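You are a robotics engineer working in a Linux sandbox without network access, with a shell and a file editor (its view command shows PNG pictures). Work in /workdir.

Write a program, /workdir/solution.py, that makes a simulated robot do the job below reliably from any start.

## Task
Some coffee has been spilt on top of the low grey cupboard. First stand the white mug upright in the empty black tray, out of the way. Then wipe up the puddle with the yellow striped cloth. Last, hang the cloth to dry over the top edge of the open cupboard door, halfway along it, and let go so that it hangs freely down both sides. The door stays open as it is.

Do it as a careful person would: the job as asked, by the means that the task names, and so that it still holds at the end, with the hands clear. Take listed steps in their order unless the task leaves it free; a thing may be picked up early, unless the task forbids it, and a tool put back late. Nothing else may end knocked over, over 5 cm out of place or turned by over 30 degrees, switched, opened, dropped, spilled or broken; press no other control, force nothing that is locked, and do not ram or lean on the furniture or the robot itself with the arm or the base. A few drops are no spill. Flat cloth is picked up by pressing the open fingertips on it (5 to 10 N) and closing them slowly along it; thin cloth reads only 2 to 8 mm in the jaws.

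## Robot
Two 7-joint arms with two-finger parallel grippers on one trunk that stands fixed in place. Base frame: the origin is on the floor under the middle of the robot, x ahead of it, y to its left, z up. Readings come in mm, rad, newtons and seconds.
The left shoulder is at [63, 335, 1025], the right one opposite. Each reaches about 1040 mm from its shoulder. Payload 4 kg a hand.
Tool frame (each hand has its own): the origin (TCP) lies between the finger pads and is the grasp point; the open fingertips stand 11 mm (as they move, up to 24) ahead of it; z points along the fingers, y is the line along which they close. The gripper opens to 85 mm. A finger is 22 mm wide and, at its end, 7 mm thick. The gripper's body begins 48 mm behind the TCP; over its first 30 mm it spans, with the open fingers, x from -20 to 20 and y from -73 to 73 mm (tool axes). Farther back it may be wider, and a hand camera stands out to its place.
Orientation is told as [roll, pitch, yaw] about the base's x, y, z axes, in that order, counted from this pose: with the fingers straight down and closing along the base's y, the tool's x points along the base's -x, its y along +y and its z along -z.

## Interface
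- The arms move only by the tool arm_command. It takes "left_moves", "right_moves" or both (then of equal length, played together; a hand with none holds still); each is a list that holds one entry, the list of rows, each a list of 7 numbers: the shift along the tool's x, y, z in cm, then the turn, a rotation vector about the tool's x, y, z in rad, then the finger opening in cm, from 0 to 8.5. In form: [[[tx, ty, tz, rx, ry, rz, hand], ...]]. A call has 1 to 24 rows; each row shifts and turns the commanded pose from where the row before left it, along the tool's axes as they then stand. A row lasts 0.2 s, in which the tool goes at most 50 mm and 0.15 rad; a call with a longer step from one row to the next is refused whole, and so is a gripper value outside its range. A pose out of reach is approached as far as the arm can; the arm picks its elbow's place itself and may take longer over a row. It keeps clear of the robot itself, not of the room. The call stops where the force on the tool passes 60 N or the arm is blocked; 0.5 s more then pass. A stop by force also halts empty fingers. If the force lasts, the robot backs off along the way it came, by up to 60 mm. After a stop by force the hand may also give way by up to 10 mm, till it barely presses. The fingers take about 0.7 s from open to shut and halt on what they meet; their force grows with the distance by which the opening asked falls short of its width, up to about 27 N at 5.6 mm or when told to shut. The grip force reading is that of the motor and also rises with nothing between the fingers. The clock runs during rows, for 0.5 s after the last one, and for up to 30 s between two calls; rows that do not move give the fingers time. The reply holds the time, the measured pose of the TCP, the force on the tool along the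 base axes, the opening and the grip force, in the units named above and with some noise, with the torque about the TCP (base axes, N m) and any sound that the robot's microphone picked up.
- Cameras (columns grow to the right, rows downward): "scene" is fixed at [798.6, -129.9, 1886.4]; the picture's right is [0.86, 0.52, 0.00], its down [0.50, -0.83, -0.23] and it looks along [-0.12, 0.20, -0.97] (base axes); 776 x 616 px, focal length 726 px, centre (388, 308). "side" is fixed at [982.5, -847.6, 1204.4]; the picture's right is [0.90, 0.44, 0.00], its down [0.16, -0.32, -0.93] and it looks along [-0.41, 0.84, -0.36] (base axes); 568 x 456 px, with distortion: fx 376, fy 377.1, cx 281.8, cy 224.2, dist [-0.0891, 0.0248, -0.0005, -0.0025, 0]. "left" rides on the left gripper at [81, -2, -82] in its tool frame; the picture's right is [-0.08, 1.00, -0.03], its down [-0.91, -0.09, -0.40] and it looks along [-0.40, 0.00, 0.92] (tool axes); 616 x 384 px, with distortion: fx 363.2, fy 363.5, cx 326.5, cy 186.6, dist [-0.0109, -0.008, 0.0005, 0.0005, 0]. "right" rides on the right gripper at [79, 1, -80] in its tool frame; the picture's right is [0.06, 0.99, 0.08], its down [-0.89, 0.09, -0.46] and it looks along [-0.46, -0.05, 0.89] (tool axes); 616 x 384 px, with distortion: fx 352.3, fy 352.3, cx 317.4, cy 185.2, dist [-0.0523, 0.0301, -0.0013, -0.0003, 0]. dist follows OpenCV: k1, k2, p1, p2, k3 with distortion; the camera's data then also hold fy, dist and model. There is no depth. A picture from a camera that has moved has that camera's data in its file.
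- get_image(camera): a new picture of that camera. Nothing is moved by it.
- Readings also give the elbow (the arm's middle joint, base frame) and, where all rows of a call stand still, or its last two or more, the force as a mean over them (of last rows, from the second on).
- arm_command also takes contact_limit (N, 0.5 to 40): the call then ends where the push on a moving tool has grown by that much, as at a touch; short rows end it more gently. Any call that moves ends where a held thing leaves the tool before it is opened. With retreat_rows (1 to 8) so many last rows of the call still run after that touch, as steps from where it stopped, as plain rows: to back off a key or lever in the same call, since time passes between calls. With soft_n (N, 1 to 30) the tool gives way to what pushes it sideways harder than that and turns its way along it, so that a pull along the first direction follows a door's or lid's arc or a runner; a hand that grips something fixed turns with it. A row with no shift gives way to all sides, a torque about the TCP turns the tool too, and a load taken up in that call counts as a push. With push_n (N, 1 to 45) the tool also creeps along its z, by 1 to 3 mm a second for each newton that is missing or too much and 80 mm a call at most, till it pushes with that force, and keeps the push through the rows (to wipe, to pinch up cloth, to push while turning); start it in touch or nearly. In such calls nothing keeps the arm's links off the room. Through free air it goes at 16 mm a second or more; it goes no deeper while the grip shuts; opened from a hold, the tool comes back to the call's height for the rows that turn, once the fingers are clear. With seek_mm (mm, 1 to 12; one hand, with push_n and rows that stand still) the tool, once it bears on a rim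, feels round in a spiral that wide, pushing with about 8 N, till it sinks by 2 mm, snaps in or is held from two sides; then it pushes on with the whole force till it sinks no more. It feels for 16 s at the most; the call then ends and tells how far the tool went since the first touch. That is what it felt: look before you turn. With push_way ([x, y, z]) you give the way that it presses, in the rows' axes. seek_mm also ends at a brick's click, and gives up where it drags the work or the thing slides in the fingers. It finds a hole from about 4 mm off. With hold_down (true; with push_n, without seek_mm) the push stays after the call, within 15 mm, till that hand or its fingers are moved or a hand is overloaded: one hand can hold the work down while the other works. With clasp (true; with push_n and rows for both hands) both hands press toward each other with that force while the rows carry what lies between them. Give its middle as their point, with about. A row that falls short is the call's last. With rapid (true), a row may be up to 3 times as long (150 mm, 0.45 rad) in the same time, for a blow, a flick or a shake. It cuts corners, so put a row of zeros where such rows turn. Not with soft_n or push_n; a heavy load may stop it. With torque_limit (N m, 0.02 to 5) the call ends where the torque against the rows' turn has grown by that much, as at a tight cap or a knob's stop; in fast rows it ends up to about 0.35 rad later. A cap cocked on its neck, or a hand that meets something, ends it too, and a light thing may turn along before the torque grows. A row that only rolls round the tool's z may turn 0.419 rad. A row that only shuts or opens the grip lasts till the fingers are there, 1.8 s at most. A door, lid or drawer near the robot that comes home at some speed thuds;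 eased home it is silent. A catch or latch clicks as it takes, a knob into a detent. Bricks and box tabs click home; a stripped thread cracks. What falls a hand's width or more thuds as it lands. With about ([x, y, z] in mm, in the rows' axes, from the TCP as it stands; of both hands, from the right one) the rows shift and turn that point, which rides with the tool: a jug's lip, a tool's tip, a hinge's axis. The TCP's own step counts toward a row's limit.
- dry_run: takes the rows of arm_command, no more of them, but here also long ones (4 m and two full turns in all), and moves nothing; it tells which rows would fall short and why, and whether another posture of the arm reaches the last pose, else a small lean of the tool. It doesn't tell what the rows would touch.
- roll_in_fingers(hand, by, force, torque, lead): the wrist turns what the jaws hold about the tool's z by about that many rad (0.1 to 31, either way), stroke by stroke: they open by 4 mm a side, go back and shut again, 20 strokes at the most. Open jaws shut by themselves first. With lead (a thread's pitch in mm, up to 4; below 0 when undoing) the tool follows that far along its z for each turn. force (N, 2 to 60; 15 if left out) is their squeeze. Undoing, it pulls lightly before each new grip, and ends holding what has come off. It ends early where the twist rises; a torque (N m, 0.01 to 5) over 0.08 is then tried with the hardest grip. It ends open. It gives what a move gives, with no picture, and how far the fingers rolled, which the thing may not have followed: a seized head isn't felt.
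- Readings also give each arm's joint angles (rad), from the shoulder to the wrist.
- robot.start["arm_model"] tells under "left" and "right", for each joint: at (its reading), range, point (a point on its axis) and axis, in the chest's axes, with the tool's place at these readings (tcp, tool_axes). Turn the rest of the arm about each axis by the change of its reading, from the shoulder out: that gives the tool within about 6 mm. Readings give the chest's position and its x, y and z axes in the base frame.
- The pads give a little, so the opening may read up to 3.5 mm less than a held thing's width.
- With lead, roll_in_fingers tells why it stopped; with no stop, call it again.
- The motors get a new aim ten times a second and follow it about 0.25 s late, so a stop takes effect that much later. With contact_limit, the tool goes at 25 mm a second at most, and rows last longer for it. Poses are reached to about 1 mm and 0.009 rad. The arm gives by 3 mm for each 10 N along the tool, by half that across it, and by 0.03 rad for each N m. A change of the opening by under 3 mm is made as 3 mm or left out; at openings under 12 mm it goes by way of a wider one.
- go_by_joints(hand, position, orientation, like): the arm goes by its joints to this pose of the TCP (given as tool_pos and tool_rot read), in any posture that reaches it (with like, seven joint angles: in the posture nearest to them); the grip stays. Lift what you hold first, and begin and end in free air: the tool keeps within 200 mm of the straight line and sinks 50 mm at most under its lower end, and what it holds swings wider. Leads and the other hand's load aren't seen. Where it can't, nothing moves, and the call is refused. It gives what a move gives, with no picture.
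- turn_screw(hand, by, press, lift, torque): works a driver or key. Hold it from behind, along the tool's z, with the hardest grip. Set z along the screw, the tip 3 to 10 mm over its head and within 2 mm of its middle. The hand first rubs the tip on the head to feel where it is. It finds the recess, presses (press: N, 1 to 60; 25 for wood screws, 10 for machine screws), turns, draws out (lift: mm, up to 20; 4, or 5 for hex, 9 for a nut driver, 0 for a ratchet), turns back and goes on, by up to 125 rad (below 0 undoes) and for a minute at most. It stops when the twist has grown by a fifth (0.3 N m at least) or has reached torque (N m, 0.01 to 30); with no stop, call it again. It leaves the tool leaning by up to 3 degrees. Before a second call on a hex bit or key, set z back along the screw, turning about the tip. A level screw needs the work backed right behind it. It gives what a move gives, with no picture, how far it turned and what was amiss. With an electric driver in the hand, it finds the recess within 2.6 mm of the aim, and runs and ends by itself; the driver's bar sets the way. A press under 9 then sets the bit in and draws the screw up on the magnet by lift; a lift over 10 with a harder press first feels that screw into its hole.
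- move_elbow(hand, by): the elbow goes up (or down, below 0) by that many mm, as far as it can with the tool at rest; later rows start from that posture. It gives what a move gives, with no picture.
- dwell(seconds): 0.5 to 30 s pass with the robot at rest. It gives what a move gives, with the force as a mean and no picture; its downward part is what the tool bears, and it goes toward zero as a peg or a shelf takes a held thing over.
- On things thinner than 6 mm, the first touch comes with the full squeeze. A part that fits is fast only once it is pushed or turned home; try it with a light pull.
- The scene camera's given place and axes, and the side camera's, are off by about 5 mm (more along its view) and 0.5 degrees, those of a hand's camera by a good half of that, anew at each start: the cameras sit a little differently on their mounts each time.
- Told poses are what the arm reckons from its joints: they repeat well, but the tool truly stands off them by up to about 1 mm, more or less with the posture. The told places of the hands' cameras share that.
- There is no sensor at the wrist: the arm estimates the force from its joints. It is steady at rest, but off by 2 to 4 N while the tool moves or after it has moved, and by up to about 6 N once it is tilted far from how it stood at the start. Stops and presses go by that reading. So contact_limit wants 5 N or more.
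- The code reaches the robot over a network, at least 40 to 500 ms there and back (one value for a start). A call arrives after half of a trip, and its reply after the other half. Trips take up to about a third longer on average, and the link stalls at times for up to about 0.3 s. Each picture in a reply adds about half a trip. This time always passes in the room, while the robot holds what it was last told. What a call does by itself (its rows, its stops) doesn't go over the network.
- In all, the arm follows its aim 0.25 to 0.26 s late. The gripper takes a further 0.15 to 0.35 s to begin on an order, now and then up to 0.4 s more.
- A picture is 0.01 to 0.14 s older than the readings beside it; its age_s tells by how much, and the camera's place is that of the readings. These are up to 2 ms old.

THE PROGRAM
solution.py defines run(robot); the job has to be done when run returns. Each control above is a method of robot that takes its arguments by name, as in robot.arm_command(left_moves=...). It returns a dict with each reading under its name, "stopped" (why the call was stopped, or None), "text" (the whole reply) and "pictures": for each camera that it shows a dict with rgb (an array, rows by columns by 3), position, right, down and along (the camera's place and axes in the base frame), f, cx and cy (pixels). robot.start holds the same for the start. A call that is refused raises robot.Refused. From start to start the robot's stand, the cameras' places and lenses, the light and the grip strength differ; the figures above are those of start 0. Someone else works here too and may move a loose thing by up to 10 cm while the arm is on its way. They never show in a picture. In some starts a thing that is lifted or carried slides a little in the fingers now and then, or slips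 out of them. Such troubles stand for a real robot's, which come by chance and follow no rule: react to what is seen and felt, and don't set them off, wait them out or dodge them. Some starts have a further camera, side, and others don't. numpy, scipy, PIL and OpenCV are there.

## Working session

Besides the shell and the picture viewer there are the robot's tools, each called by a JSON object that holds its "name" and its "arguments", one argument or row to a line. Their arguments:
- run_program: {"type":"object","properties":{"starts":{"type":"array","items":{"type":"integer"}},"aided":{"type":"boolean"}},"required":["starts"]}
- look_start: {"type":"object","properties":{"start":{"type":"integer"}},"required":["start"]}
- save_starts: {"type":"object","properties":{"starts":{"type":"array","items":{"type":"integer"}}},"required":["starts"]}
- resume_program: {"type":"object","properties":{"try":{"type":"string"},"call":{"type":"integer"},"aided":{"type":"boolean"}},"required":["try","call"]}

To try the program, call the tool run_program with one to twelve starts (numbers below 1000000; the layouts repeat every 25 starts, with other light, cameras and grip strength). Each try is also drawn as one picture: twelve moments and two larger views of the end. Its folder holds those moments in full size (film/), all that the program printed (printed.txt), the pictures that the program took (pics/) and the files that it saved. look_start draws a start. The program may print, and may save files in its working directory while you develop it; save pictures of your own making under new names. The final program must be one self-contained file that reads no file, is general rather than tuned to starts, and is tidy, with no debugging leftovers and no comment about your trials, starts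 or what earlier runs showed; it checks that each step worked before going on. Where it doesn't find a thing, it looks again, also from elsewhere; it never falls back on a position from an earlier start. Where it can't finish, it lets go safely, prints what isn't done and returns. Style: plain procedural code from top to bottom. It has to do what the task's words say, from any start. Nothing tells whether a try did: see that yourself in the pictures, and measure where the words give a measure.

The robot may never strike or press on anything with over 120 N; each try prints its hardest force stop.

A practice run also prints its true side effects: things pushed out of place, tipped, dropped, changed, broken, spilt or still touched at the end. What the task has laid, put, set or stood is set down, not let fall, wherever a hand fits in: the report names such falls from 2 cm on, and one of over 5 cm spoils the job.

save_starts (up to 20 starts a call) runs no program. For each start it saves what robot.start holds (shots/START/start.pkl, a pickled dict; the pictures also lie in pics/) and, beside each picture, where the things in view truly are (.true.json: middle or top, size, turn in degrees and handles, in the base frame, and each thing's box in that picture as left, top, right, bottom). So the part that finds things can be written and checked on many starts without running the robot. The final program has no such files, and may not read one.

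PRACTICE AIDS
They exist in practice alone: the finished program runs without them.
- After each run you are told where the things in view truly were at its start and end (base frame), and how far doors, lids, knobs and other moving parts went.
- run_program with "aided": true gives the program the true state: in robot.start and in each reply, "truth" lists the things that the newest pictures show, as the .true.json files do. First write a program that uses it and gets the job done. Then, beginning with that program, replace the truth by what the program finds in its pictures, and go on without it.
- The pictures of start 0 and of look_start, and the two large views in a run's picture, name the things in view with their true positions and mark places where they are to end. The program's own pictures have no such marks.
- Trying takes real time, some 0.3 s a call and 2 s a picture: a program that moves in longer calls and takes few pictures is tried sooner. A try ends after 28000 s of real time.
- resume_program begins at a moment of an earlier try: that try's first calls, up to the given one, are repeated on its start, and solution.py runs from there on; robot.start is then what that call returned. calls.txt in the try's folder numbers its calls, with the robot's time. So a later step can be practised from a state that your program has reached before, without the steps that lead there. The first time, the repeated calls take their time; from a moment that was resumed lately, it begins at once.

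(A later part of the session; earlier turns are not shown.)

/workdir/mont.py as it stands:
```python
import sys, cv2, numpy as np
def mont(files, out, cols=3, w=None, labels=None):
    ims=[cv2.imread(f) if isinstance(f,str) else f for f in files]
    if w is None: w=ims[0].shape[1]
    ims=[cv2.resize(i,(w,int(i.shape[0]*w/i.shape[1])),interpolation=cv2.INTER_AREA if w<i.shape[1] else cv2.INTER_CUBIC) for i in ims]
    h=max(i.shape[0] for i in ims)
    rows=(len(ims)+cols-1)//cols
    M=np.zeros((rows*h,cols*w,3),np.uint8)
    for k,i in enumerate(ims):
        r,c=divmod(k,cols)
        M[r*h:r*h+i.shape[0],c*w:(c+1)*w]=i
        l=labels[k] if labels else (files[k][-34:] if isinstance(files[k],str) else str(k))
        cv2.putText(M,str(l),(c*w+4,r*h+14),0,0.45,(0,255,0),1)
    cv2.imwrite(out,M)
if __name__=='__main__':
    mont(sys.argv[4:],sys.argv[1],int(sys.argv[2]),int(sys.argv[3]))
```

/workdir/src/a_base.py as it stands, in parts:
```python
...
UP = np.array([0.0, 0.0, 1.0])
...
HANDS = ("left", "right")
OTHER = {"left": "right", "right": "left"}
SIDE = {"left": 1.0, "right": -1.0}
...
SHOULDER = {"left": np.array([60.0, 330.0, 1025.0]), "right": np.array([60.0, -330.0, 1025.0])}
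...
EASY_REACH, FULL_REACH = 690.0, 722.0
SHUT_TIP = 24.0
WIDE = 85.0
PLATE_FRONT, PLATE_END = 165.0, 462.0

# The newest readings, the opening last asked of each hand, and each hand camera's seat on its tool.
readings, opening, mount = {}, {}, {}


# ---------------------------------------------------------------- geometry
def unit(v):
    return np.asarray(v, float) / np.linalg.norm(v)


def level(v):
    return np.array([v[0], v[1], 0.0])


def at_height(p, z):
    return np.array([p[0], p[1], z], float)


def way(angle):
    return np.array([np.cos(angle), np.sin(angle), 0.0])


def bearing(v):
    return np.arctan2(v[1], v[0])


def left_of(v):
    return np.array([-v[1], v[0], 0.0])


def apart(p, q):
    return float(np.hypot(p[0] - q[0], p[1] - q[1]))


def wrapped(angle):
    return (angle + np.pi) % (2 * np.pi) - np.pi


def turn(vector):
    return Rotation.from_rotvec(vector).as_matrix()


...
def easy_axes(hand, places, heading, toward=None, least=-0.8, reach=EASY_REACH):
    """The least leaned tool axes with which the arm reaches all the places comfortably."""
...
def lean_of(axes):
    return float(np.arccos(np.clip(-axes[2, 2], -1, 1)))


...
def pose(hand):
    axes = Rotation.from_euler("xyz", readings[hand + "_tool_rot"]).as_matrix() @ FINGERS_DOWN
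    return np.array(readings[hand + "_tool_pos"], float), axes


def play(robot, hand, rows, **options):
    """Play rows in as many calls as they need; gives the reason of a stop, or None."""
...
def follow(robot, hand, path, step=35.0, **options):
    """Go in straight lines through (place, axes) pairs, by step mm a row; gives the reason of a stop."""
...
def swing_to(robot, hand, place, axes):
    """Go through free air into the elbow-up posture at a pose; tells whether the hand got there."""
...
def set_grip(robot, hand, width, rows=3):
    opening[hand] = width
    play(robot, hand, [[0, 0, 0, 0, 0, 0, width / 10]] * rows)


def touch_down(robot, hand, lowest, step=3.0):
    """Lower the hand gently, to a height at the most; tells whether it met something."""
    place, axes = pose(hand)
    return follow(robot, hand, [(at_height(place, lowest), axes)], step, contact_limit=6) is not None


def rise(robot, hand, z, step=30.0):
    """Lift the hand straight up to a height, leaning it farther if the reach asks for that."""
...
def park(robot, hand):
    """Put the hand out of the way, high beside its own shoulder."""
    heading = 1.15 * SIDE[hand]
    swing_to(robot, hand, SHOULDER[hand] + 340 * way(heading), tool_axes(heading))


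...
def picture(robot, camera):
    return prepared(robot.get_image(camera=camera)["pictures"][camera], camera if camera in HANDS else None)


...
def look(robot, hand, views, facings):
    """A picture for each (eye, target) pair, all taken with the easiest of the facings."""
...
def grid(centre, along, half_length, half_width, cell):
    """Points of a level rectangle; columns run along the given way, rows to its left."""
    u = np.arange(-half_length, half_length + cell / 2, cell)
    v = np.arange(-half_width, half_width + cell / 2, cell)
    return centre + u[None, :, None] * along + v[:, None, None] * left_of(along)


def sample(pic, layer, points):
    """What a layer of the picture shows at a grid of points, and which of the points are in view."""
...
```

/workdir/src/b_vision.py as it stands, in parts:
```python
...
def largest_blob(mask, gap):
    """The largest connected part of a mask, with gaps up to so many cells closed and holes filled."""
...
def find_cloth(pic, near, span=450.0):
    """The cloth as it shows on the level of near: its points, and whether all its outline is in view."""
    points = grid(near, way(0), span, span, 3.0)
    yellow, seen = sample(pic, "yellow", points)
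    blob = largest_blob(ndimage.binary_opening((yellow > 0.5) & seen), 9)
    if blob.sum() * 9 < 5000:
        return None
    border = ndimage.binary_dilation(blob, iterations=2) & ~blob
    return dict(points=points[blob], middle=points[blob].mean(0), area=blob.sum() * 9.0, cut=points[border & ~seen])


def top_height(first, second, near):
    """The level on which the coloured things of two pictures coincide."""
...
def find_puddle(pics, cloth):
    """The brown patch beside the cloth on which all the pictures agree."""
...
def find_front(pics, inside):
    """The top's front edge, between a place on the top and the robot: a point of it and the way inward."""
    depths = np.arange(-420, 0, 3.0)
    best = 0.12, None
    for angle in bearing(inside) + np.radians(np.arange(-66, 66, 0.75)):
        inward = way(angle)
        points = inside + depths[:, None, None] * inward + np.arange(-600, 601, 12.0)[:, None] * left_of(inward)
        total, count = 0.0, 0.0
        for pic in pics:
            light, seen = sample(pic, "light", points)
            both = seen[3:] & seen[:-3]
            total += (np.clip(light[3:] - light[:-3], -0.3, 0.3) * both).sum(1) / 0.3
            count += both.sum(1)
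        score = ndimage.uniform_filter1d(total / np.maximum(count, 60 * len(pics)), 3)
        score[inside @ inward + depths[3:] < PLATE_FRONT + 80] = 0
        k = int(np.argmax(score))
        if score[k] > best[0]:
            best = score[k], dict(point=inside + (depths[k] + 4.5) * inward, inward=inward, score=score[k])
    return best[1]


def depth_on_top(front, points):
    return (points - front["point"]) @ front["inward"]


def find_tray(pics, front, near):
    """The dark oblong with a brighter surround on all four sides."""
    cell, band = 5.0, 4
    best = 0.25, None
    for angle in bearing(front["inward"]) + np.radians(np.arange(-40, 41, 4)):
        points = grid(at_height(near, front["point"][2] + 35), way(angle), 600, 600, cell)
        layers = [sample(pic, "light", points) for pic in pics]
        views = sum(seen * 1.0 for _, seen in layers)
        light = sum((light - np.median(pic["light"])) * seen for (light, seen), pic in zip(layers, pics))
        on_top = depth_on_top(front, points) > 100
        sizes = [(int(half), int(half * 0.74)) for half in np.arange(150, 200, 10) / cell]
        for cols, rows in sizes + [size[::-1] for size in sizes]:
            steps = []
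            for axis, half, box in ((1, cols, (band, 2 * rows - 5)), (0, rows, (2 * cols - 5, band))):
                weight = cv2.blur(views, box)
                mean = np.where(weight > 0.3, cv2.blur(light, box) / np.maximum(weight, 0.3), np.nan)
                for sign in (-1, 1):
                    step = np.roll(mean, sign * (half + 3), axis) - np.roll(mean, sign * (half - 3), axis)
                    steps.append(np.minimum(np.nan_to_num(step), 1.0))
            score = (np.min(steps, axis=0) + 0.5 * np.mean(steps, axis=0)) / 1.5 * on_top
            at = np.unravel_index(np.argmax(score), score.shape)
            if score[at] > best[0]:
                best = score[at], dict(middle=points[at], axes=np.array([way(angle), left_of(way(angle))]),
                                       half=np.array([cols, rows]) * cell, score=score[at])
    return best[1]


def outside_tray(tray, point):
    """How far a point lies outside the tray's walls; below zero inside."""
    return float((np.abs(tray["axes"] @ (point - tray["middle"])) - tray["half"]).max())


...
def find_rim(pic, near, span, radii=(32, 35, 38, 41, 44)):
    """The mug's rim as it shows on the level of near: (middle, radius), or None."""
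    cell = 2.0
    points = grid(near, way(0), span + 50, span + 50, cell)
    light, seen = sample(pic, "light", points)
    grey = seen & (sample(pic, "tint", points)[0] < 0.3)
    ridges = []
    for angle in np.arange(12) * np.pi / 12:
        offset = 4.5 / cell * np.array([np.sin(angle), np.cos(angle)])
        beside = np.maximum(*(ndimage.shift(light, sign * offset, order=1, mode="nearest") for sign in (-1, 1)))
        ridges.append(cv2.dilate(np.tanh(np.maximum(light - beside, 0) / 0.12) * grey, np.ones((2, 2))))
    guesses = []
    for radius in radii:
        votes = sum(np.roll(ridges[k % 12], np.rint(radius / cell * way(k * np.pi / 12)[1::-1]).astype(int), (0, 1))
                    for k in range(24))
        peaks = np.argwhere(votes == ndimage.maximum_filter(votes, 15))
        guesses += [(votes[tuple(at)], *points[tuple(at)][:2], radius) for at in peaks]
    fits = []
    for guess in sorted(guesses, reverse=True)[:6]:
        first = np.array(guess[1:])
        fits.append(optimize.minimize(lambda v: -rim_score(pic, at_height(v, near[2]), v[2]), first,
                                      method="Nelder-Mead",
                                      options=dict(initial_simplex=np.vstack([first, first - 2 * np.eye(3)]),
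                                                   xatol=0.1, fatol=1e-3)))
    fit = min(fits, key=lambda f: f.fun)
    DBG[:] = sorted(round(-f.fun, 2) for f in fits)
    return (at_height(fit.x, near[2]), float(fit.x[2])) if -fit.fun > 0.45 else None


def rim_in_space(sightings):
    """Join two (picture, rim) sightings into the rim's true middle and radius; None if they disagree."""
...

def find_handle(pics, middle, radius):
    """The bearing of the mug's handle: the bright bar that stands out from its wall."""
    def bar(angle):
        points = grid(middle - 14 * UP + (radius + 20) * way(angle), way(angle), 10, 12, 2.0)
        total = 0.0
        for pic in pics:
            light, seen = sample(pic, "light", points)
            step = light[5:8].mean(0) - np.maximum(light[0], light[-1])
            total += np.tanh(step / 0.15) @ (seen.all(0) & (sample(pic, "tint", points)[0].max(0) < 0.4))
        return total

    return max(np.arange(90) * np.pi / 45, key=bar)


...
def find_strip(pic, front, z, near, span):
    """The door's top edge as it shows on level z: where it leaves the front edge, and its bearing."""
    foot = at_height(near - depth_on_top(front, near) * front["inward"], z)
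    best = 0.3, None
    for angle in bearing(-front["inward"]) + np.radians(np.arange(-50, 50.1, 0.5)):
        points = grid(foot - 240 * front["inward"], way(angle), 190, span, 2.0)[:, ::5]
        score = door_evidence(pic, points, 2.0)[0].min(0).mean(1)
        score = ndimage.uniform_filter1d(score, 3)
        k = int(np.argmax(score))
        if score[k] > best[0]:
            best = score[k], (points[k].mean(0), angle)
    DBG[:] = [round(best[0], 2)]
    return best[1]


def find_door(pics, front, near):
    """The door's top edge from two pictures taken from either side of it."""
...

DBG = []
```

```bash
cd /workdir && python3 - <<'E'
p='src/b_vision.py'; s=open(p).read()
s=s.replace('''    DBG[:] = sorted(round(-f.fun, 2) for f in fits)\n''','').replace('''    DBG[:] = [round(best[0], 2)]\n''','').replace('\nDBG = []\n','').replace(', score=score[k]','').replace(', score=score[at]','')
s=s.replace('''"""The cloth as it shows on the level of near: its points, and whether all its outline is in view."""''','''"""The cloth as it shows on the level of near: its points and their middle."""''')
s=s.replace('''    border = ndimage.binary_dilation(blob, iterations=2) & ~blob
    return dict(points=points[blob], middle=points[blob].mean(0), area=blob.sum() * 9.0, cut=points[border & ~seen])
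''','''    return dict(points=points[blob], middle=points[blob].mean(0))


def cloth_corner(cloth, toward):
    """The place at which to pinch the corner that points most nearly toward a point, and the way into the cloth."""
    box = cv2.boxPoints(cv2.minAreaRect(cloth["points"][:, :2].astype(np.float32)))
    outward = unit(level(min(box, key=lambda corner: apart(corner, toward)) - box.mean(0)))
    reach = cloth["points"] @ outward
    return cloth["points"][np.abs(reach.max() - PINCH_INSET - reach) < 6].mean(0), -outward
''')
s=s.replace('''def find_handle(''','''def find_mug(pics, near, span):
    """The rim's middle and radius from two pictures, or None."""
    rims = [find_rim(pic, near, span) for pic in pics]
    return None if None in rims else rim_in_space(zip(pics, rims))


def find_handle(''')
s+='''

def hanging_part(pic, door, out):
    """How far down the cloth hangs on one side of the door, and how far it is off the door's middle."""
    lengths, drops = np.arange(-220, 221, 3.0), np.arange(0, 400, 3.0)
    points = door["middle"] + 22 * out + lengths[:, None] * door["along"] - drops[:, None, None] * UP
    yellow, seen = sample(pic, "yellow", points)
    rows, cols = np.nonzero(largest_blob(ndimage.binary_opening((yellow > 0.5) & seen), 9))
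    if len(rows) < 100 or rows.min() > 12:
        return 0.0, 0.0
    return float(drops[rows.max()]), float(lengths[cols].mean())


def stain(pic, puddle):
    """How much of the puddle's colour shows around its place, in square mm of full brown; None if hidden."""
    reach = puddle["radius"] + 45
    points = grid(puddle["middle"], way(0), reach, reach, 2.0)
    tint, seen = sample(pic, "tint", points)
    distance = np.linalg.norm(points - puddle["middle"], axis=-1)
    seen &= ~ndimage.binary_dilation(sample(pic, "yellow", points)[0] > 0.5, iterations=8) & (distance < reach)
    if seen[distance < puddle["radius"]].mean() < 0.85:
        return None
    excess = cv2.GaussianBlur(tint, (0, 0), 1.5) - np.percentile(tint[seen], 40)
    return float(4 * excess[seen & (excess > 0.08)].sum())
'''
open(p,'w').write(s)
p='src/a_base.py'; s=open(p).read()
s=s.replace('''PLATE_FRONT, PLATE_END = 165.0, 462.0
''','''PLATE_FRONT, PLATE_END = 165.0, 462.0

# How the mug and the cloth are taken.
RIM_OPENING = 30.0
PINCH_OPENING, PINCH_INSET, PRESS = 56.0, 53.0, 8.0
''')
open(p,'w').write(s)
E
cat > src/c_steps.py <<'E'


# ---------------------------------------------------------------- looking round

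def nearer_hand(*places):
    return min(HANDS, key=lambda hand: max(apart(SHOULDER[hand], place) for place in places))


def take_turn(robot, hand):
    """Clear the room for one hand by parking the other."""
    park(robot, OTHER[hand])
    return hand


def overview(robot, hand, aim, inward):
    """Two pictures of the top around a place, from high above its left and its right."""
    views = [(aim + 520 * UP + sign * 130 * left_of(inward), aim + sign * 80 * left_of(inward)) for sign in (1, -1)]
    return look(robot, take_turn(robot, hand), views, [bearing(inward)])


def glimpses(robot):
    """Rough sightings of the cloth, first by the fixed cameras and then by the hands: (middle, way inward)."""
    waist = 0.73 * SHOULDER["left"][2]
    sources = [(camera, 0.0) for camera in ("scene", "side") if camera in robot.start["pictures"]]
    for camera, angle in sources + [("left", 0.3), ("right", -0.4), ("left", 1.0), ("right", -1.0)]:
        ahead = at_height(750 * way(angle), waist)
        if camera in HANDS:
            pic, = look(robot, take_turn(robot, camera), [(ahead + 550 * UP - 200 * way(angle), ahead)], [angle])
        else:
            pic = picture(robot, camera)
        cloth = find_cloth(pic, ahead, 900)
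        if cloth is not None:
            front = find_front([pic], cloth["middle"])
            yield cloth["middle"], unit(level(cloth["middle"])) if front is None else front["inward"]


def survey(robot):
    """Find the cupboard's top with the cloth and the puddle on it; None if that fails."""
    for middle, inward in glimpses(robot):
        for aside in (240, 100, -240):
            aim = middle + aside * left_of(inward) - 25 * inward
            hand = nearer_hand(aim + 100 * left_of(inward))
            pics = overview(robot, hand, aim, inward)
            z = top_height(*pics, middle)
            if z is None:
                continue
            cloths = [cloth for cloth in (find_cloth(pic, at_height(middle, z)) for pic in pics) if cloth]
            cloth = max(cloths, key=lambda found: len(found["points"]), default=None)
            puddle = cloth and find_puddle(pics, cloth)
            front = puddle and find_front(pics, cloth["middle"])
            if front:
                return dict(z=z, front=front, puddle=puddle, cloth=cloth, pics=pics, hand=hand)
    return None


# ---------------------------------------------------------------- the mug

def rim_grip(hand, rim, radius, handle, tray):
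    """The place on the mug's wall to pinch, clear of the handle and the tray, and the tool's axes there."""
    heading = bearing(rim - SHOULDER[hand])

    def room(side):
        clear = abs(outside_tray(tray, rim + radius * way(side)))
        return min(abs(wrapped(side - handle)), 1.2) + min(clear, 70) / 50

    spot = rim + (radius - 1.5) * way(max(heading + np.pi / 2, heading - np.pi / 2, key=room))
    as_far = at_height(SHOULDER[hand] + apart(tray["middle"], SHOULDER[hand]) * way(heading), rim[2] + 90)
    axes = easy_axes(hand, [spot, as_far], heading, heading, least=0.3)
    if lean_of(axes) > 0.6:
        axes = easy_axes(hand, [spot - 10 * way(heading), as_far], heading, heading, least=0.6, reach=FULL_REACH)
    return spot, axes


def above(place, axes, height):
    """A place higher up, drawn back a little so that a stretched arm still reaches it."""
    return place + height * (UP - 0.25 * level(axes[:, 2]))


def grasp_mug(robot, hand, rim, radius, tray, pics):
    """Pinch the mug's wall at the rim; gives the rim's middle at that moment, or None."""
    set_grip(robot, hand, RIM_OPENING)
    handle = find_handle(pics, rim, radius)
    spot, axes = rim_grip(hand, rim, radius, handle, tray)
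    swing_to(robot, hand, above(spot, axes, 150), axes)
    close = False
    for _ in range(6):
        pic = picture(robot, hand)
        sighting = find_rim(pic, rim, 130, [radius])
        log("hover", close, sighting and np.append(sighting[0] - rim, sighting[1] - radius))
        if sighting is None:
            return None
        moved, rim = apart(sighting[0], rim), sighting[0]
        if moved > 15:
            handle = find_handle([pic], rim, radius)
        spot, axes = rim_grip(hand, rim, radius, handle, tray)
        if close and moved < 10:
            break
        close = moved < 15
        follow(robot, hand, [(above(spot, axes, 60 if close else 150), axes)])
    else:
        return None

    nib = axes @ [-11.0, 0.0, SHUT_TIP]
    set_grip(robot, hand, 0.0)
    follow(robot, hand, [(spot + 18 * UP - nib, axes)], 15)
    if not touch_down(robot, hand, spot[2] - 16 - nib[2], 2.0):
        return None
    felt = pose(hand)[0][2] + nib[2]
    log("rim felt", felt - spot[2], felt, "lean", lean_of(axes))
    rim, spot = at_height(rim, felt), at_height(spot, felt)
    lean = lean_of(axes)
    depth = min(24.0, 38.5 * np.cos(lean) - 8.5 * np.sin(lean) - 3)
    place = spot - depth * UP - nib - (11 - 16 * lean) * unit(level(axes[:, 2]))
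    follow(robot, hand, [(place + (depth + 12) * UP, axes)], 15)
    set_grip(robot, hand, RIM_OPENING)
    sighting = find_rim(picture(robot, hand), rim, 20, [radius])
    if sighting is None or apart(sighting[0], rim) > 10:
        return None
    if touch_down(robot, hand, place[2], 5.0) and pose(hand)[0][2] > place[2] + depth / 3:
        return None
    set_grip(robot, hand, 0.0, 5)
    log("mug grip", readings[hand + "_grip_width"], pose(hand)[0] - place)
    return rim if 2.5 < readings[hand + "_grip_width"] < 18 else None


def holding(hand):
    return opening[hand] == 0 and readings[hand + "_grip_width"] > 0.7


def carry_mug(robot, hand, rim, tray):
    """Lift the held mug over the tray's wall, set it down by touch and let go."""
    start, axes = pose(hand)
    spin = turn(wrapped(bearing(tray["middle"] - SHOULDER[hand]) - bearing(rim - SHOULDER[hand])) * UP)
    goal, goal_axes = at_height(tray["middle"], rim[2]) + spin @ (start - rim), spin @ axes
    lifted, hovering = (above(start, axes, 92), axes), (goal + 92 * UP, goal_axes)
    stop = follow(robot, hand, [lifted], 15) or follow(robot, hand, [hovering], 20)
    log("carried", stop, readings[hand + "_grip_width"])
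    if not holding(hand):
        return
    if stop or touch_down(robot, hand, goal[2] + 40, 5.0):
        if not holding(hand):
            return
        follow(robot, hand, [(at_height(pose(hand)[0], lifted[0][2] + 15), pose(hand)[1]), lifted], 15)
        follow(robot, hand, [(start + 40 * UP, axes)], 10)
    touch_down(robot, hand, start[2] - 10, 2.5)
    log("set down", pose(hand)[0][2] - start[2], readings["stopped"])
    set_grip(robot, hand, RIM_OPENING, 5)


def stand_mug(robot, top):
    """Stand the mug in the tray; gives the tray once the mug is seen upright inside it, else None."""
    pics, hand, inward = top["pics"], top["hand"], top["front"]["inward"]
    aim = top["puddle"]["middle"] + 80 * inward
    misses = 0
    for tries_left in range(7, -1, -1):
        tray = find_tray(pics, top["front"], aim)
        mug = find_mug(pics, aim + 95 * UP, 400)
        log("tray", tray and tray["middle"], "mug", mug)
        if tray is None or mug is None or not 60 < mug[0][2] - top["z"] < 140:
            misses += 1
            if misses > 3:
                return None
            pics = overview(robot, hand, aim + (-1) ** misses * 45 * misses * left_of(inward), inward)
            continue
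        rim, radius = mug
        if outside_tray(tray, rim) < -radius - 10:
            return tray
        if tries_left:
            hand = take_turn(robot, nearer_hand(rim, tray["middle"]))
            held = grasp_mug(robot, hand, rim, radius, tray, pics)
            if held is not None:
                carry_mug(robot, hand, held, tray)
            set_grip(robot, hand, RIM_OPENING)
            place, axes = pose(hand)
            follow(robot, hand, [(place + 30 * UP, axes), (above(place, axes, 150), axes)], 20)
            set_grip(robot, hand, WIDE)
            aim = at_height((rim + tray["middle"]) / 2, top["z"])
            pics = overview(robot, hand, aim, inward)
    return None


# ---------------------------------------------------------------- the door

def locate_door(robot, top):
    """Measure the open door's top edge from above; None if it isn't found."""
    front, middle = top["front"], top["cloth"]["middle"]
    before = middle - (depth_on_top(front, middle) + 250) * front["inward"]
    guesses = [(before + aside * left_of(front["inward"]), bearing(-front["inward"])) for aside in (-130, -330, 200, 550)]
    for hand in HANDS:
        park(robot, hand)
    strip = find_strip(picture(robot, "scene"), front, top["z"] - 25, middle, 700)
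    for point, angle in ([strip] if strip else []) + guesses:
        across = left_of(way(angle))
        views = [(point + 430 * UP + sign * 100 * across, point) for sign in (1, -1)]
        hand = take_turn(robot, nearer_hand(point))
        door = find_door(look(robot, hand, views, [bearing(across), bearing(-across)]), front, point)
        log("door", strip is not None, door)
        if door is not None:
            return door
    return None


# ---------------------------------------------------------------- the cloth

def pinch_axes(hand, spot, into):
    return easy_axes(hand, [spot + SHUT_TIP * UP], bearing(into), bearing(into), least=0.0, reach=FULL_REACH - 15)


def cloth_hand(top, door):
    """The hand that has to lean least to pinch the cloth, to wipe and to reach over the door."""
    spot, into = cloth_corner(top["cloth"], top["puddle"]["middle"] - 100 * top["front"]["inward"])

    def effort(hand):
        wiping = easy_axes(hand, [top["puddle"]["middle"] + SHUT_TIP * UP], bearing(into))
        hanging = easy_axes(hand, [door["middle"] + 380 * UP], bearing(-door["along"]))
        return 3 * lean_of(pinch_axes(hand, spot, into)) ** 2 + lean_of(wiping) ** 2 + 0.5 * lean_of(hanging) ** 2

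    log("cloth hand", [effort(hand) for hand in HANDS])
    return min(HANDS, key=effort)


def pinch_cloth(robot, hand, top):
    """Pinch up the cloth near a corner; tells whether a fold of it is in the jaws."""
    inward, middle = top["front"]["inward"], top["cloth"]["middle"]
    set_grip(robot, hand, WIDE)
    pic, = look(robot, hand, [(middle + 480 * UP, middle - 40 * inward)], [bearing(inward)])
    cloth = find_cloth(pic, middle) or find_cloth(picture(robot, "scene"), middle, 700)
    if cloth is None or depth_on_top(top["front"], cloth["middle"]) < 0:
        return False
    top["cloth"] = cloth
    spot, into = cloth_corner(cloth, top["puddle"]["middle"] - 100 * inward)
    spot = spot + max(0.0, 40 - depth_on_top(top["front"], spot)) * unit(into + inward)
    axes = pinch_axes(hand, spot, into)
    place = spot - axes @ [0.0, 0.0, SHUT_TIP] + 11 * np.sin(lean_of(axes)) * UP
    set_grip(robot, hand, PINCH_OPENING)
    swing_to(robot, hand, above(place, axes, 160), axes)
    follow(robot, hand, [(place + 60 * UP, axes)])
    near = find_cloth(picture(robot, hand), spot, 120)
    follow(robot, hand, [(place + 20 * UP, axes)], 15)
    if not touch_down(robot, hand, place[2] - 30):
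        return False
    widths = [PINCH_OPENING] * 3 + list(np.linspace(PINCH_OPENING - 4, 12, 10)) + [0.0] * 3
    play(robot, hand, [[0, 0, 0, 0, 0, 0, width / 10] for width in widths], push_n=PRESS,
         push_way=(axes.T @ -UP).tolist())
    opening[hand] = 0.0
    log("pinch", spot, "lean", lean_of(axes), "dz", pose(hand)[0][2] - place[2], readings[hand + "_grip_width"])
    follow(robot, hand, [(pose(hand)[0] + 4 * UP, axes)])
    set_grip(robot, hand, 0.0)
    follow(robot, hand, [(pose(hand)[0] + 20 * UP, axes)], 10)
    log("pinched", readings[hand + "_grip_width"], readings[hand + "_gripper_force"])
    return holding(hand)


def wipe(robot, hand, top, tray):
    """Rub the held cloth to and fro over the puddle, working toward the tray."""
    middle, radius, inward = top["puddle"]["middle"], top["puddle"]["radius"], top["front"]["inward"]
    away = left_of(inward) * np.sign((middle - tray["middle"]) @ left_of(inward))
    spots = []
    for k, lane in enumerate(np.linspace(radius + 10, -radius - 10, 6)):
        for end in (1, -1) if k % 2 == 0 else (-1, 1):
            spot = middle + lane * away + end * (radius + 5) * inward
            spots.append(spot + max(0.0, 36 - outside_tray(tray, spot)) * away)
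    axes = easy_axes(hand, [spot + SHUT_TIP * UP for spot in spots], bearing(away), bearing(inward), least=0.0)
    places = [spot - SHUT_TIP * axes[:, 2] for spot in spots]
    follow(robot, hand, [(places[0] + 40 * away + 40 * UP, axes), (places[0] + 20 * UP, axes)], 25)
    if not holding(hand) or not touch_down(robot, hand, places[0][2] - 25) or not holding(hand):
        return away
    z = pose(hand)[0][2]
    stop = follow(robot, hand, [(at_height(place, z), axes) for place in places], 15, push_n=PRESS,
                  push_way=(axes.T @ -UP).tolist())
    log("wiped", stop, "lean", lean_of(axes), readings[hand + "_contact_force"], readings[hand + "_grip_width"])
    return away


def wipe_up(robot, hand, top, tray):
    """Wipe until the puddle's place looks clean; tells whether it does."""
    middle, inward = top["puddle"]["middle"], top["front"]["inward"]
    for _ in range(5):
        if not fetch_cloth(robot, hand, top):
            return False
        away = wipe(robot, hand, top, tray)
        aside = middle + 190 * away + 20 * inward + 290 * UP
        place, axes = pose(hand)
        follow(robot, hand, [(place + 70 * away + 70 * UP, axes),
                             (aside, easy_axes(hand, [aside], bearing(inward)))], 25)
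        left = [stain(picture(robot, camera), top["puddle"]) for camera in (hand, "scene")]
        log("stain", left)
        left = [amount for amount in left if amount is not None]
        if left and left[0] < 25:
            return True
    return False


def fetch_cloth(robot, hand, top):
    """See to it that the hand holds the cloth; tells whether it does."""
    for _ in range(4):
        if holding(hand):
            return True
        rise(robot, hand, top["z"] + 220)
        pinch_cloth(robot, hand, top)
    return holding(hand)


def side_view(robot, hand, door, out, distance, height):
    """What hangs on one side of the door, as seen by a hand from that side."""
    view = door["middle"] + distance * out + height * UP, door["middle"] - 140 * UP
    pic, = look(robot, hand, [view], [bearing(-door["along"]), bearing(out), bearing(-out)])
    return hanging_part(pic, door, out)


def hang_cloth(robot, hand, top, door):
    """Lay the cloth over the middle of the door and let go; tells whether it then hangs down both sides."""
    hingeward = -door["along"]
    own = left_of(hingeward) * SIDE[hand]
    pivot = door["middle"] - 28 * hingeward
    while pivot[0] < PLATE_FRONT + 62 and abs(pivot[1]) < PLATE_END + 150 and apart(pivot, door["middle"]) < 40:
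        pivot = pivot + 3 * hingeward
    length, drawn = 323.0, 145.0
    for _ in range(4):
        if not fetch_cloth(robot, hand, top):
            return False
        high = pivot - 85 * own + (length + 45) * UP
        tips = [pivot - 85 * own + drawn * UP]
        tips += [pivot + drawn * (np.cos(angle) * UP + np.sin(angle) * own) for angle in np.linspace(0, 2.25, 10)]
        tips[-1] = tips[-1] + max(0.0, 105 - (tips[-1] - pivot) @ own) * own
        axes = easy_axes(hand, [tip + SHUT_TIP * UP for tip in tips], bearing(hingeward))
        high_axes = easy_axes(hand, [high + SHUT_TIP * UP], bearing(hingeward))
        rise(robot, hand, high[2] + SHUT_TIP)
        path = [(high - SHUT_TIP * high_axes[:, 2], high_axes)] + [(tip - SHUT_TIP * axes[:, 2], axes) for tip in tips]
        stop = not holding(hand) or follow(robot, hand, path[:2], 28) or follow(robot, hand, path[2:], 15)
        log("draped", stop, "lean", lean_of(axes), pose(hand)[0] - path[-1][0], readings[hand + "_grip_width"])
        if stop or not holding(hand):
            continue
        tail = side_view(robot, OTHER[hand], door, -own, 300, 200)[0]
        log("tail", tail)
        if abs(tail - 1.1 * drawn) < 45:
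            break
        length = tail + drawn + 16 if tail else 0.7 * length
        drawn = 0.45 * length
        park(robot, OTHER[hand])
    else:
        return False
    set_grip(robot, hand, 45.0, 6)
    place = pose(hand)[0] + 45 * own
    follow(robot, hand, [(place + 25 * UP, axes)], 15)
    rise(robot, hand, door["middle"][2] + 240)
    set_grip(robot, hand, WIDE)
    parts = [side_view(robot, hand, door, own, 220, 320), hanging_part(picture(robot, OTHER[hand]), door, -own)]
    log("parts", parts)
    return all(drop > 60 and abs(off) < 0.15 * door["length"] for drop, off in parts)


# ---------------------------------------------------------------- the job

def work(robot, to_do):
    """Do the steps in their order, striking each off the list once it is seen to be done."""
    top = survey(robot)
    tray = top and stand_mug(robot, top)
    if not tray:
        return
    to_do.pop(0)
    door = locate_door(robot, top)
    hand = take_turn(robot, cloth_hand(top, door))
    keep(top=top, tray=tray, door=door, hand=hand)
    if wipe_up(robot, hand, top, tray):
        to_do.pop(0)
        if hang_cloth(robot, hand, top, door):
            to_do.pop(0)


def run(robot):
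    readings.update(robot.start)
    for hand in HANDS:
        place, axes = pose(hand)
        pic = robot.start["pictures"][hand]
        mount[hand] = axes.T @ (pic["position"] - place), axes.T @ pic["along"]
        opening[hand] = WIDE
    to_do = ["stand the mug in the tray", "wipe up the puddle", "hang the cloth over the door"]
    for hand in HANDS:
        park(robot, hand)
    work(robot, to_do)
    for hand in HANDS:
        park(robot, hand)
    print("Not done: " + "; ".join(to_do) if to_do else "All three steps are done.")
E
cat > src/z_debug.py <<'E'


def _fmt(x):
    if isinstance(x, dict): return '{' + ' '.join(f'{k}={_fmt(v)}' for k, v in x.items()) + '}'
    if isinstance(x, (list, tuple, np.ndarray)): return '[' + ' '.join(_fmt(v) for v in x) + ']'
    if isinstance(x, (float, np.floating)): return ('%.2f' if abs(x) < 3 else '%.1f' if abs(x) < 100 else '%.0f') % x
    return str(x)[:110]
def log(*a): print('%.0f' % readings['time_s'], *map(_fmt, a))
def keep(**k):
    import pickle
    k['top'] = {a: b for a, b in k['top'].items() if a != 'pics'}
    pickle.dump(dict(k, mount=mount), open('state.pkl', 'wb'))
E
cat > build.sh <<'E'
#!/bin/bash
# build.sh [extra files] -> development solution.py
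cd /workdir; cat src/a_base.py src/b_vision.py src/c_steps.py src/z_debug.py "$@" > solution.py; python3 -m pyflakes solution.py 2>/dev/null; python3 -c "import solution"
E
chmod +x build.sh; ./build.sh; wc -l solution.py
```

```text
933 solution.py
```

{"name": "run_program", "arguments": {
  "starts": [0,2,14]
}}

```text
start 0: the program ran to its end; ended at 383 s after 183 calls; force stops 0; side effects: none; picture: runs/014_start0/film.png
truly, at the start (base frame, mm): mug middle [1006.0, 141.0, 776.0], turned 12.0 degrees; tray top [885.0, 358.0, 731.0], turned -87.0 degrees; dish cloth middle [897.0, -103.0, 727.0], its own corners [[714.0, 22.0, 728.0], [771.0, -275.0, 728.0], [1071.0, -224.0, 728.0], [1013.0, 73.0, 728.0]], 100% lying open; letter tray middle [885.0, 358.0, 757.0], turned -87.0 degrees
truly, at the end (base frame, mm): mug middle [939.0, 147.0, 776.0], turned 50.0 degrees; tray top [885.0, 358.0, 731.0], turned -87.0 degrees; dish cloth middle [897.0, -103.0, 727.0], its own corners [[714.0, 22.0, 728.0], [771.0, -275.0, 728.0], [1071.0, -224.0, 728.0], [1013.0, 73.0, 728.0]], 100% lying open
arm was blocked; the commanded pose is now the measured one 7.6
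61 set down 0.90 stopped in row 5 (left hand): the force on the tool changed by as much as was asked; the commanded pose now li
74 tray [893 361 770] mug [[976 133 828] 39.2]
81 hover False [-2.40 1.45 0.00 1.14]
83 hover True [0.80 -1.27 0.00 0.11]
91 rim felt -3.5 824 lean 0.74
98 mug grip 8.0 [-0.47 0.24 0.30]
101 carried stopped in row 7 (left hand): the arm was blocked; the commanded pose is now the measured one 8.0
108 set down 1.50 None
121 tray [893 364 770] mug [[969 133 827] 39.3]
129 hover False [-1.58 0.80 0.00 -0.02]
131 hover True [0.04 -0.40 0.00 -0.45]
138 rim felt -3.3 824 lean 0.70
147 mug grip 8.0 [0.01 0.36 -0.43]
150 carried stopped in row 7 (left hand): the arm was blocked; the commanded pose is now the measured one 8.0
157 set down 0.10 stopped in row 5 (left hand): the force on the tool changed by as much as was asked; the commanded pose now li
170 tray [894 362 770] mug [[957 134 829] 39.1]
179 hover False [-1.13 -0.10 0.00 -0.40]
181 hover True [-0.09 0.16 0.00 -0.26]
188 rim felt -5.0 824 lean 0.66
195 mug grip 8.4 [-1.50 0.24 -0.20]
198 carried stopped in row 7 (left hand): the arm was blocked; the commanded pose is now the measured one 8.4
206 set down 0.70 None
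221 tray [895 361 770] mug [[948 133 828] 39.3]
230 hover False [0.02 0.93 0.00 -0.90]
233 hover True [-0.68 -0.76 0.00 -0.21]
241 rim felt -3.6 824 lean 0.62
249 mug grip 8.4 [-1.01 -0.07 -0.60]
252 carried stopped in row 7 (left hand): the arm was blocked; the commanded pose is now the measured one 8.0
258 set down 0.70 stopped in row 5 (left hand): the force on the tool changed by as much as was asked; the commanded pose now li
273 tray [891 360 770] mug [[936 133 827] 39.3]
282 hover False [-0.52 1.43 0.00 -0.75]
283 hover True [0.65 -1.24 0.00 -0.89]
290 rim felt -3.3 824 lean 0.60
298 mug grip 8.4 [-1.10 0.09 -0.12]
301 carried stopped in row 7 (left hand): the arm was blocked; the commanded pose is now the measured one 8.4
310 set down 3.6 None
324 tray [893 360 770] mug [[935 131 828] 39.2]
333 hover False [-0.55 1.01 0.00 -0.79]
335 hover True [-0.31 -0.95 0.00 -0.13]
342 rim felt -3.7 824 lean 0.60
351 mug grip 8.0 [-0.66 -0.16 -0.72]
354 carried stopped in row 7 (left hand): the arm was blocked; the commanded pose is now the measured one 8.0
360 set down 2.50 None
374 tray [893 359 770] mug [[927 132 827] 39.2]
Not done: stand the mug in the tray; wipe up the puddle; hang the cloth over the door

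start 2: the program ran to its end; ended at 236 s after 83 calls; force stops 0; side effects: none; picture: runs/014_start2/film.png
truly, at the start (base frame, mm): mug middle [590.0, 594.0, 782.0], turned 55.0 degrees; tray top [368.0, 688.0, 737.0], turned -45.0 degrees; dish cloth middle [684.0, 353.0, 734.0], its own corners [[464.0, 323.0, 734.0], [705.0, 140.0, 734.0], [894.0, 379.0, 734.0], [653.0, 562.0, 734.0]], 100% lying open; letter tray middle [368.0, 688.0, 765.0], turned -45.0 degrees
truly, at the end (base frame, mm): mug middle [378.0, 719.0, 786.0], turned 76.0 degrees; tray top [368.0, 688.0, 737.0], turned -45.0 degrees; dish cloth middle [481.0, -116.0, 657.0], its own corners [[454.0, -127.0, 502.0], [499.0, -130.0, 660.0], [506.0, -182.0, 553.0], [482.0, -131.0, 656.0]], 14% lying open; letter tray middle [368.0, 688.0, 765.0], turned -45.0 degrees; smeared printout middle [129.0, 875.0, 733.0], its own corners [[-49.0, 841.0, 734.0], [102.0, 695.0, 734.0], [308.0, 910.0, 733.0], [156.0, 1055.0, 733.0]], 100% lying open
truly, parts that move: right low cupboard door turns from 0 (shut) to 108 (open) degrees: 101.2 at the start, 101.2 to 101.2 on the way, 101.2 at the end
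22 tray [372 700 777] mug [[580 581 835] 39.2]
32 hover False [-0.35 -0.41 0.00 -0.24]
34 hover True [0.32 0.36 0.00 -0.46]
42 rim felt -4.2 831 lean 0.30
50 mug grip 6.4 [-0.26 -0.08 0.00]
56 carried None 6.4
63 set down 4.1 stopped in row 17 (left hand): the force on the tool changed by as much as was asked; the commanded pose now l
77 tray [377 704 777] mug [[375 705 835] 39.4]
94 door True {middle=[482 -117 708] along=[-0.57 -0.82 0.00] length=506}
94 cloth hand [0.01 1.56]
135 pinch [531 330 742] lean 0.00 dz -7.9 2.40
139 pinched 2.40 10.9
157 wiped None lean 0.00 [-1.70 -1.70 8.4] 2.40
162 stain [87.1 75.8]
182 wiped None lean 0.00 [-0.50 -1.60 10.1] 2.40
186 stain [0.00 0.00]
205 draped None lean 0.12 [-0.01 -0.39 0.29] 2.40
209 tail 180
225 parts [[309 3.4] [180 -2.29]]
All three steps are done.

start 14: the program ran to its end; ended at 242 s after 97 calls; force stops 0; side effects: none; picture: runs/014_start14/film.png
truly, at the start (base frame, mm): mug middle [790.0, -105.0, 783.0], turned 9.0 degrees; tray top [694.0, 104.0, 740.0], turned -89.0 degrees; dish cloth middle [685.0, -357.0, 737.0], its own corners [[507.0, -223.0, 737.0], [551.0, -523.0, 738.0], [852.0, -485.0, 737.0], [809.0, -186.0, 737.0]], 100% lying open; letter tray middle [694.0, 104.0, 767.0], turned -89.0 degrees
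truly, at the end (base frame, mm): mug middle [727.0, 115.0, 786.0], turned 22.0 degrees; tray top [694.0, 104.0, 740.0], turned -89.0 degrees; dish cloth middle [255.0, -496.0, 660.0], its own corners [[224.0, -527.0, 497.0], [230.0, -448.0, 694.0], [297.0, -480.0, 551.0], [212.0, -449.0, 688.0]], 11% lying open
truly, parts that move: right low cupboard door turns from 0 (shut) to 108 (open) degrees: 90 at the start, 90 to 90 on the way, 90 at the end; top drawer unit drawer slides from 0 (shut) to 455 (open) mm: 0 at the start, 0 to 0 on the way, 0 at the end
23 tray [705 108 777] mug [[777 -109 831] 37.0]
31 hover False [-0.24 1.93 0.00 0.21]
32 hover True [-9.6 0.48 0.00 -0.09]
51 tray [708 114 777] mug None
59 tray [708 109 777] mug None
67 tray [708 109 777] mug [[694 -102 830] 37.2]
83 hover False [-1.87 1.99 0.00 -0.28]
84 hover True [1.17 -2.79 0.00 -0.75]
90 rim felt -1.39 829 lean 0.30
98 mug grip 7.1 [-0.32 0.19 0.50]
102 carried None 6.3
108 set down 12.7 stopped in row 15 (left hand): the force on the tool changed by as much as was asked; the commanded pose now l
120 tray [704 109 777] mug [[711 111 834] 37.0]
138 door True {middle=[208 -497 713] along=[-1.00 0.03 0.00] length=512}
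138 cloth hand [0.51 0.00]
168 pinch [563 -267 742] lean 0.00 dz -4.8 2.30
171 pinched 2.30 6.6
187 wiped None lean 0.00 [-6.5 -0.40 7.8] 2.30
192 stain [15.4 19.5]
206 draped None lean 0.32 [1.55 0.46 1.53] 2.30
215 tail 159
230 parts [[219 -53.9] [159 -54.7]]
All three steps are done.
```

```bash
cd /workdir && head -12 runs/014_start0/printed.txt; sed -n 8,32p runs/014_start0/calls.txt | cut -c1-250; ls runs/014_start14/pics/*.png | xargs -n1 basename | tr '\n' ' '; python3 mont.py tmp/m.png 5 400 $(ls runs/014_start14/pics/*.png | grep -v /000_ | grep -v scene)
```

```text
23 tray [897 364 770] mug [[989 137 829] 39.2]
32 hover False [-2.25 -8.8 0.00 -7.0]
35 hover True [-0.96 7.3 0.00 0.36]
43 rim felt -4.7 824 lean 0.78
52 mug grip 7.6 [-0.37 -0.02 0.69]
54 carried stopped in row 7 (left hand): the arm was blocked; the commanded pose is now the measured one 7.6
61 set down 0.90 stopped in row 5 (left hand): the force on the tool changed by as much as was asked; the commanded pose now li
74 tray [893 361 770] mug [[976 133 828] 39.2]
81 hover False [-2.40 1.45 0.00 1.14]
83 hover True [0.80 -1.27 0.00 0.11]
91 rim felt -3.5 824 lean 0.74
98 mug grip 8.0 [-0.47 0.24 0.30]
8 29.1 s arm_command
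9 31.8 s go_by_joints
10 32.1 s get_image
11 34.6 s arm_command
12 34.8 s get_image
13 37.8 s arm_command
14 38.8 s arm_command
15 42.8 s arm_command
16 44.4 s arm_command
17 47.0 s arm_command
18 47.2 s get_image
19 49.5 s arm_command
20 51.7 s arm_command
21 54.3 s arm_command
22 57.3 s arm_command
23 59.4 s arm_command
24 61.0 s arm_command
25 63.1 s arm_command
26 64.3 s arm_command
27 66.8 s arm_command
28 68.9 s arm_command
29 71.4 s go_by_joints
30 71.5 s get_image
31 73.5 s go_by_joints
32 73.6 s get_image
000_left.png 000_right.png 000_scene.png 000_side.png 005_scene.png 008_right.png 010_right.png 014_right.png 016_right.png 027_right.png 029_right.png 032_right.png 034_right.png 037_right.png 039_right.png 045_left.png 047_left.png 054_left.png 070_left.png 072_left.png 075_scene.png 077_right.png 080_right.png 084_right.png 088_right.png 104_right.png 105_scene.png 113_left.png 120_right.png 121_left.png 
```

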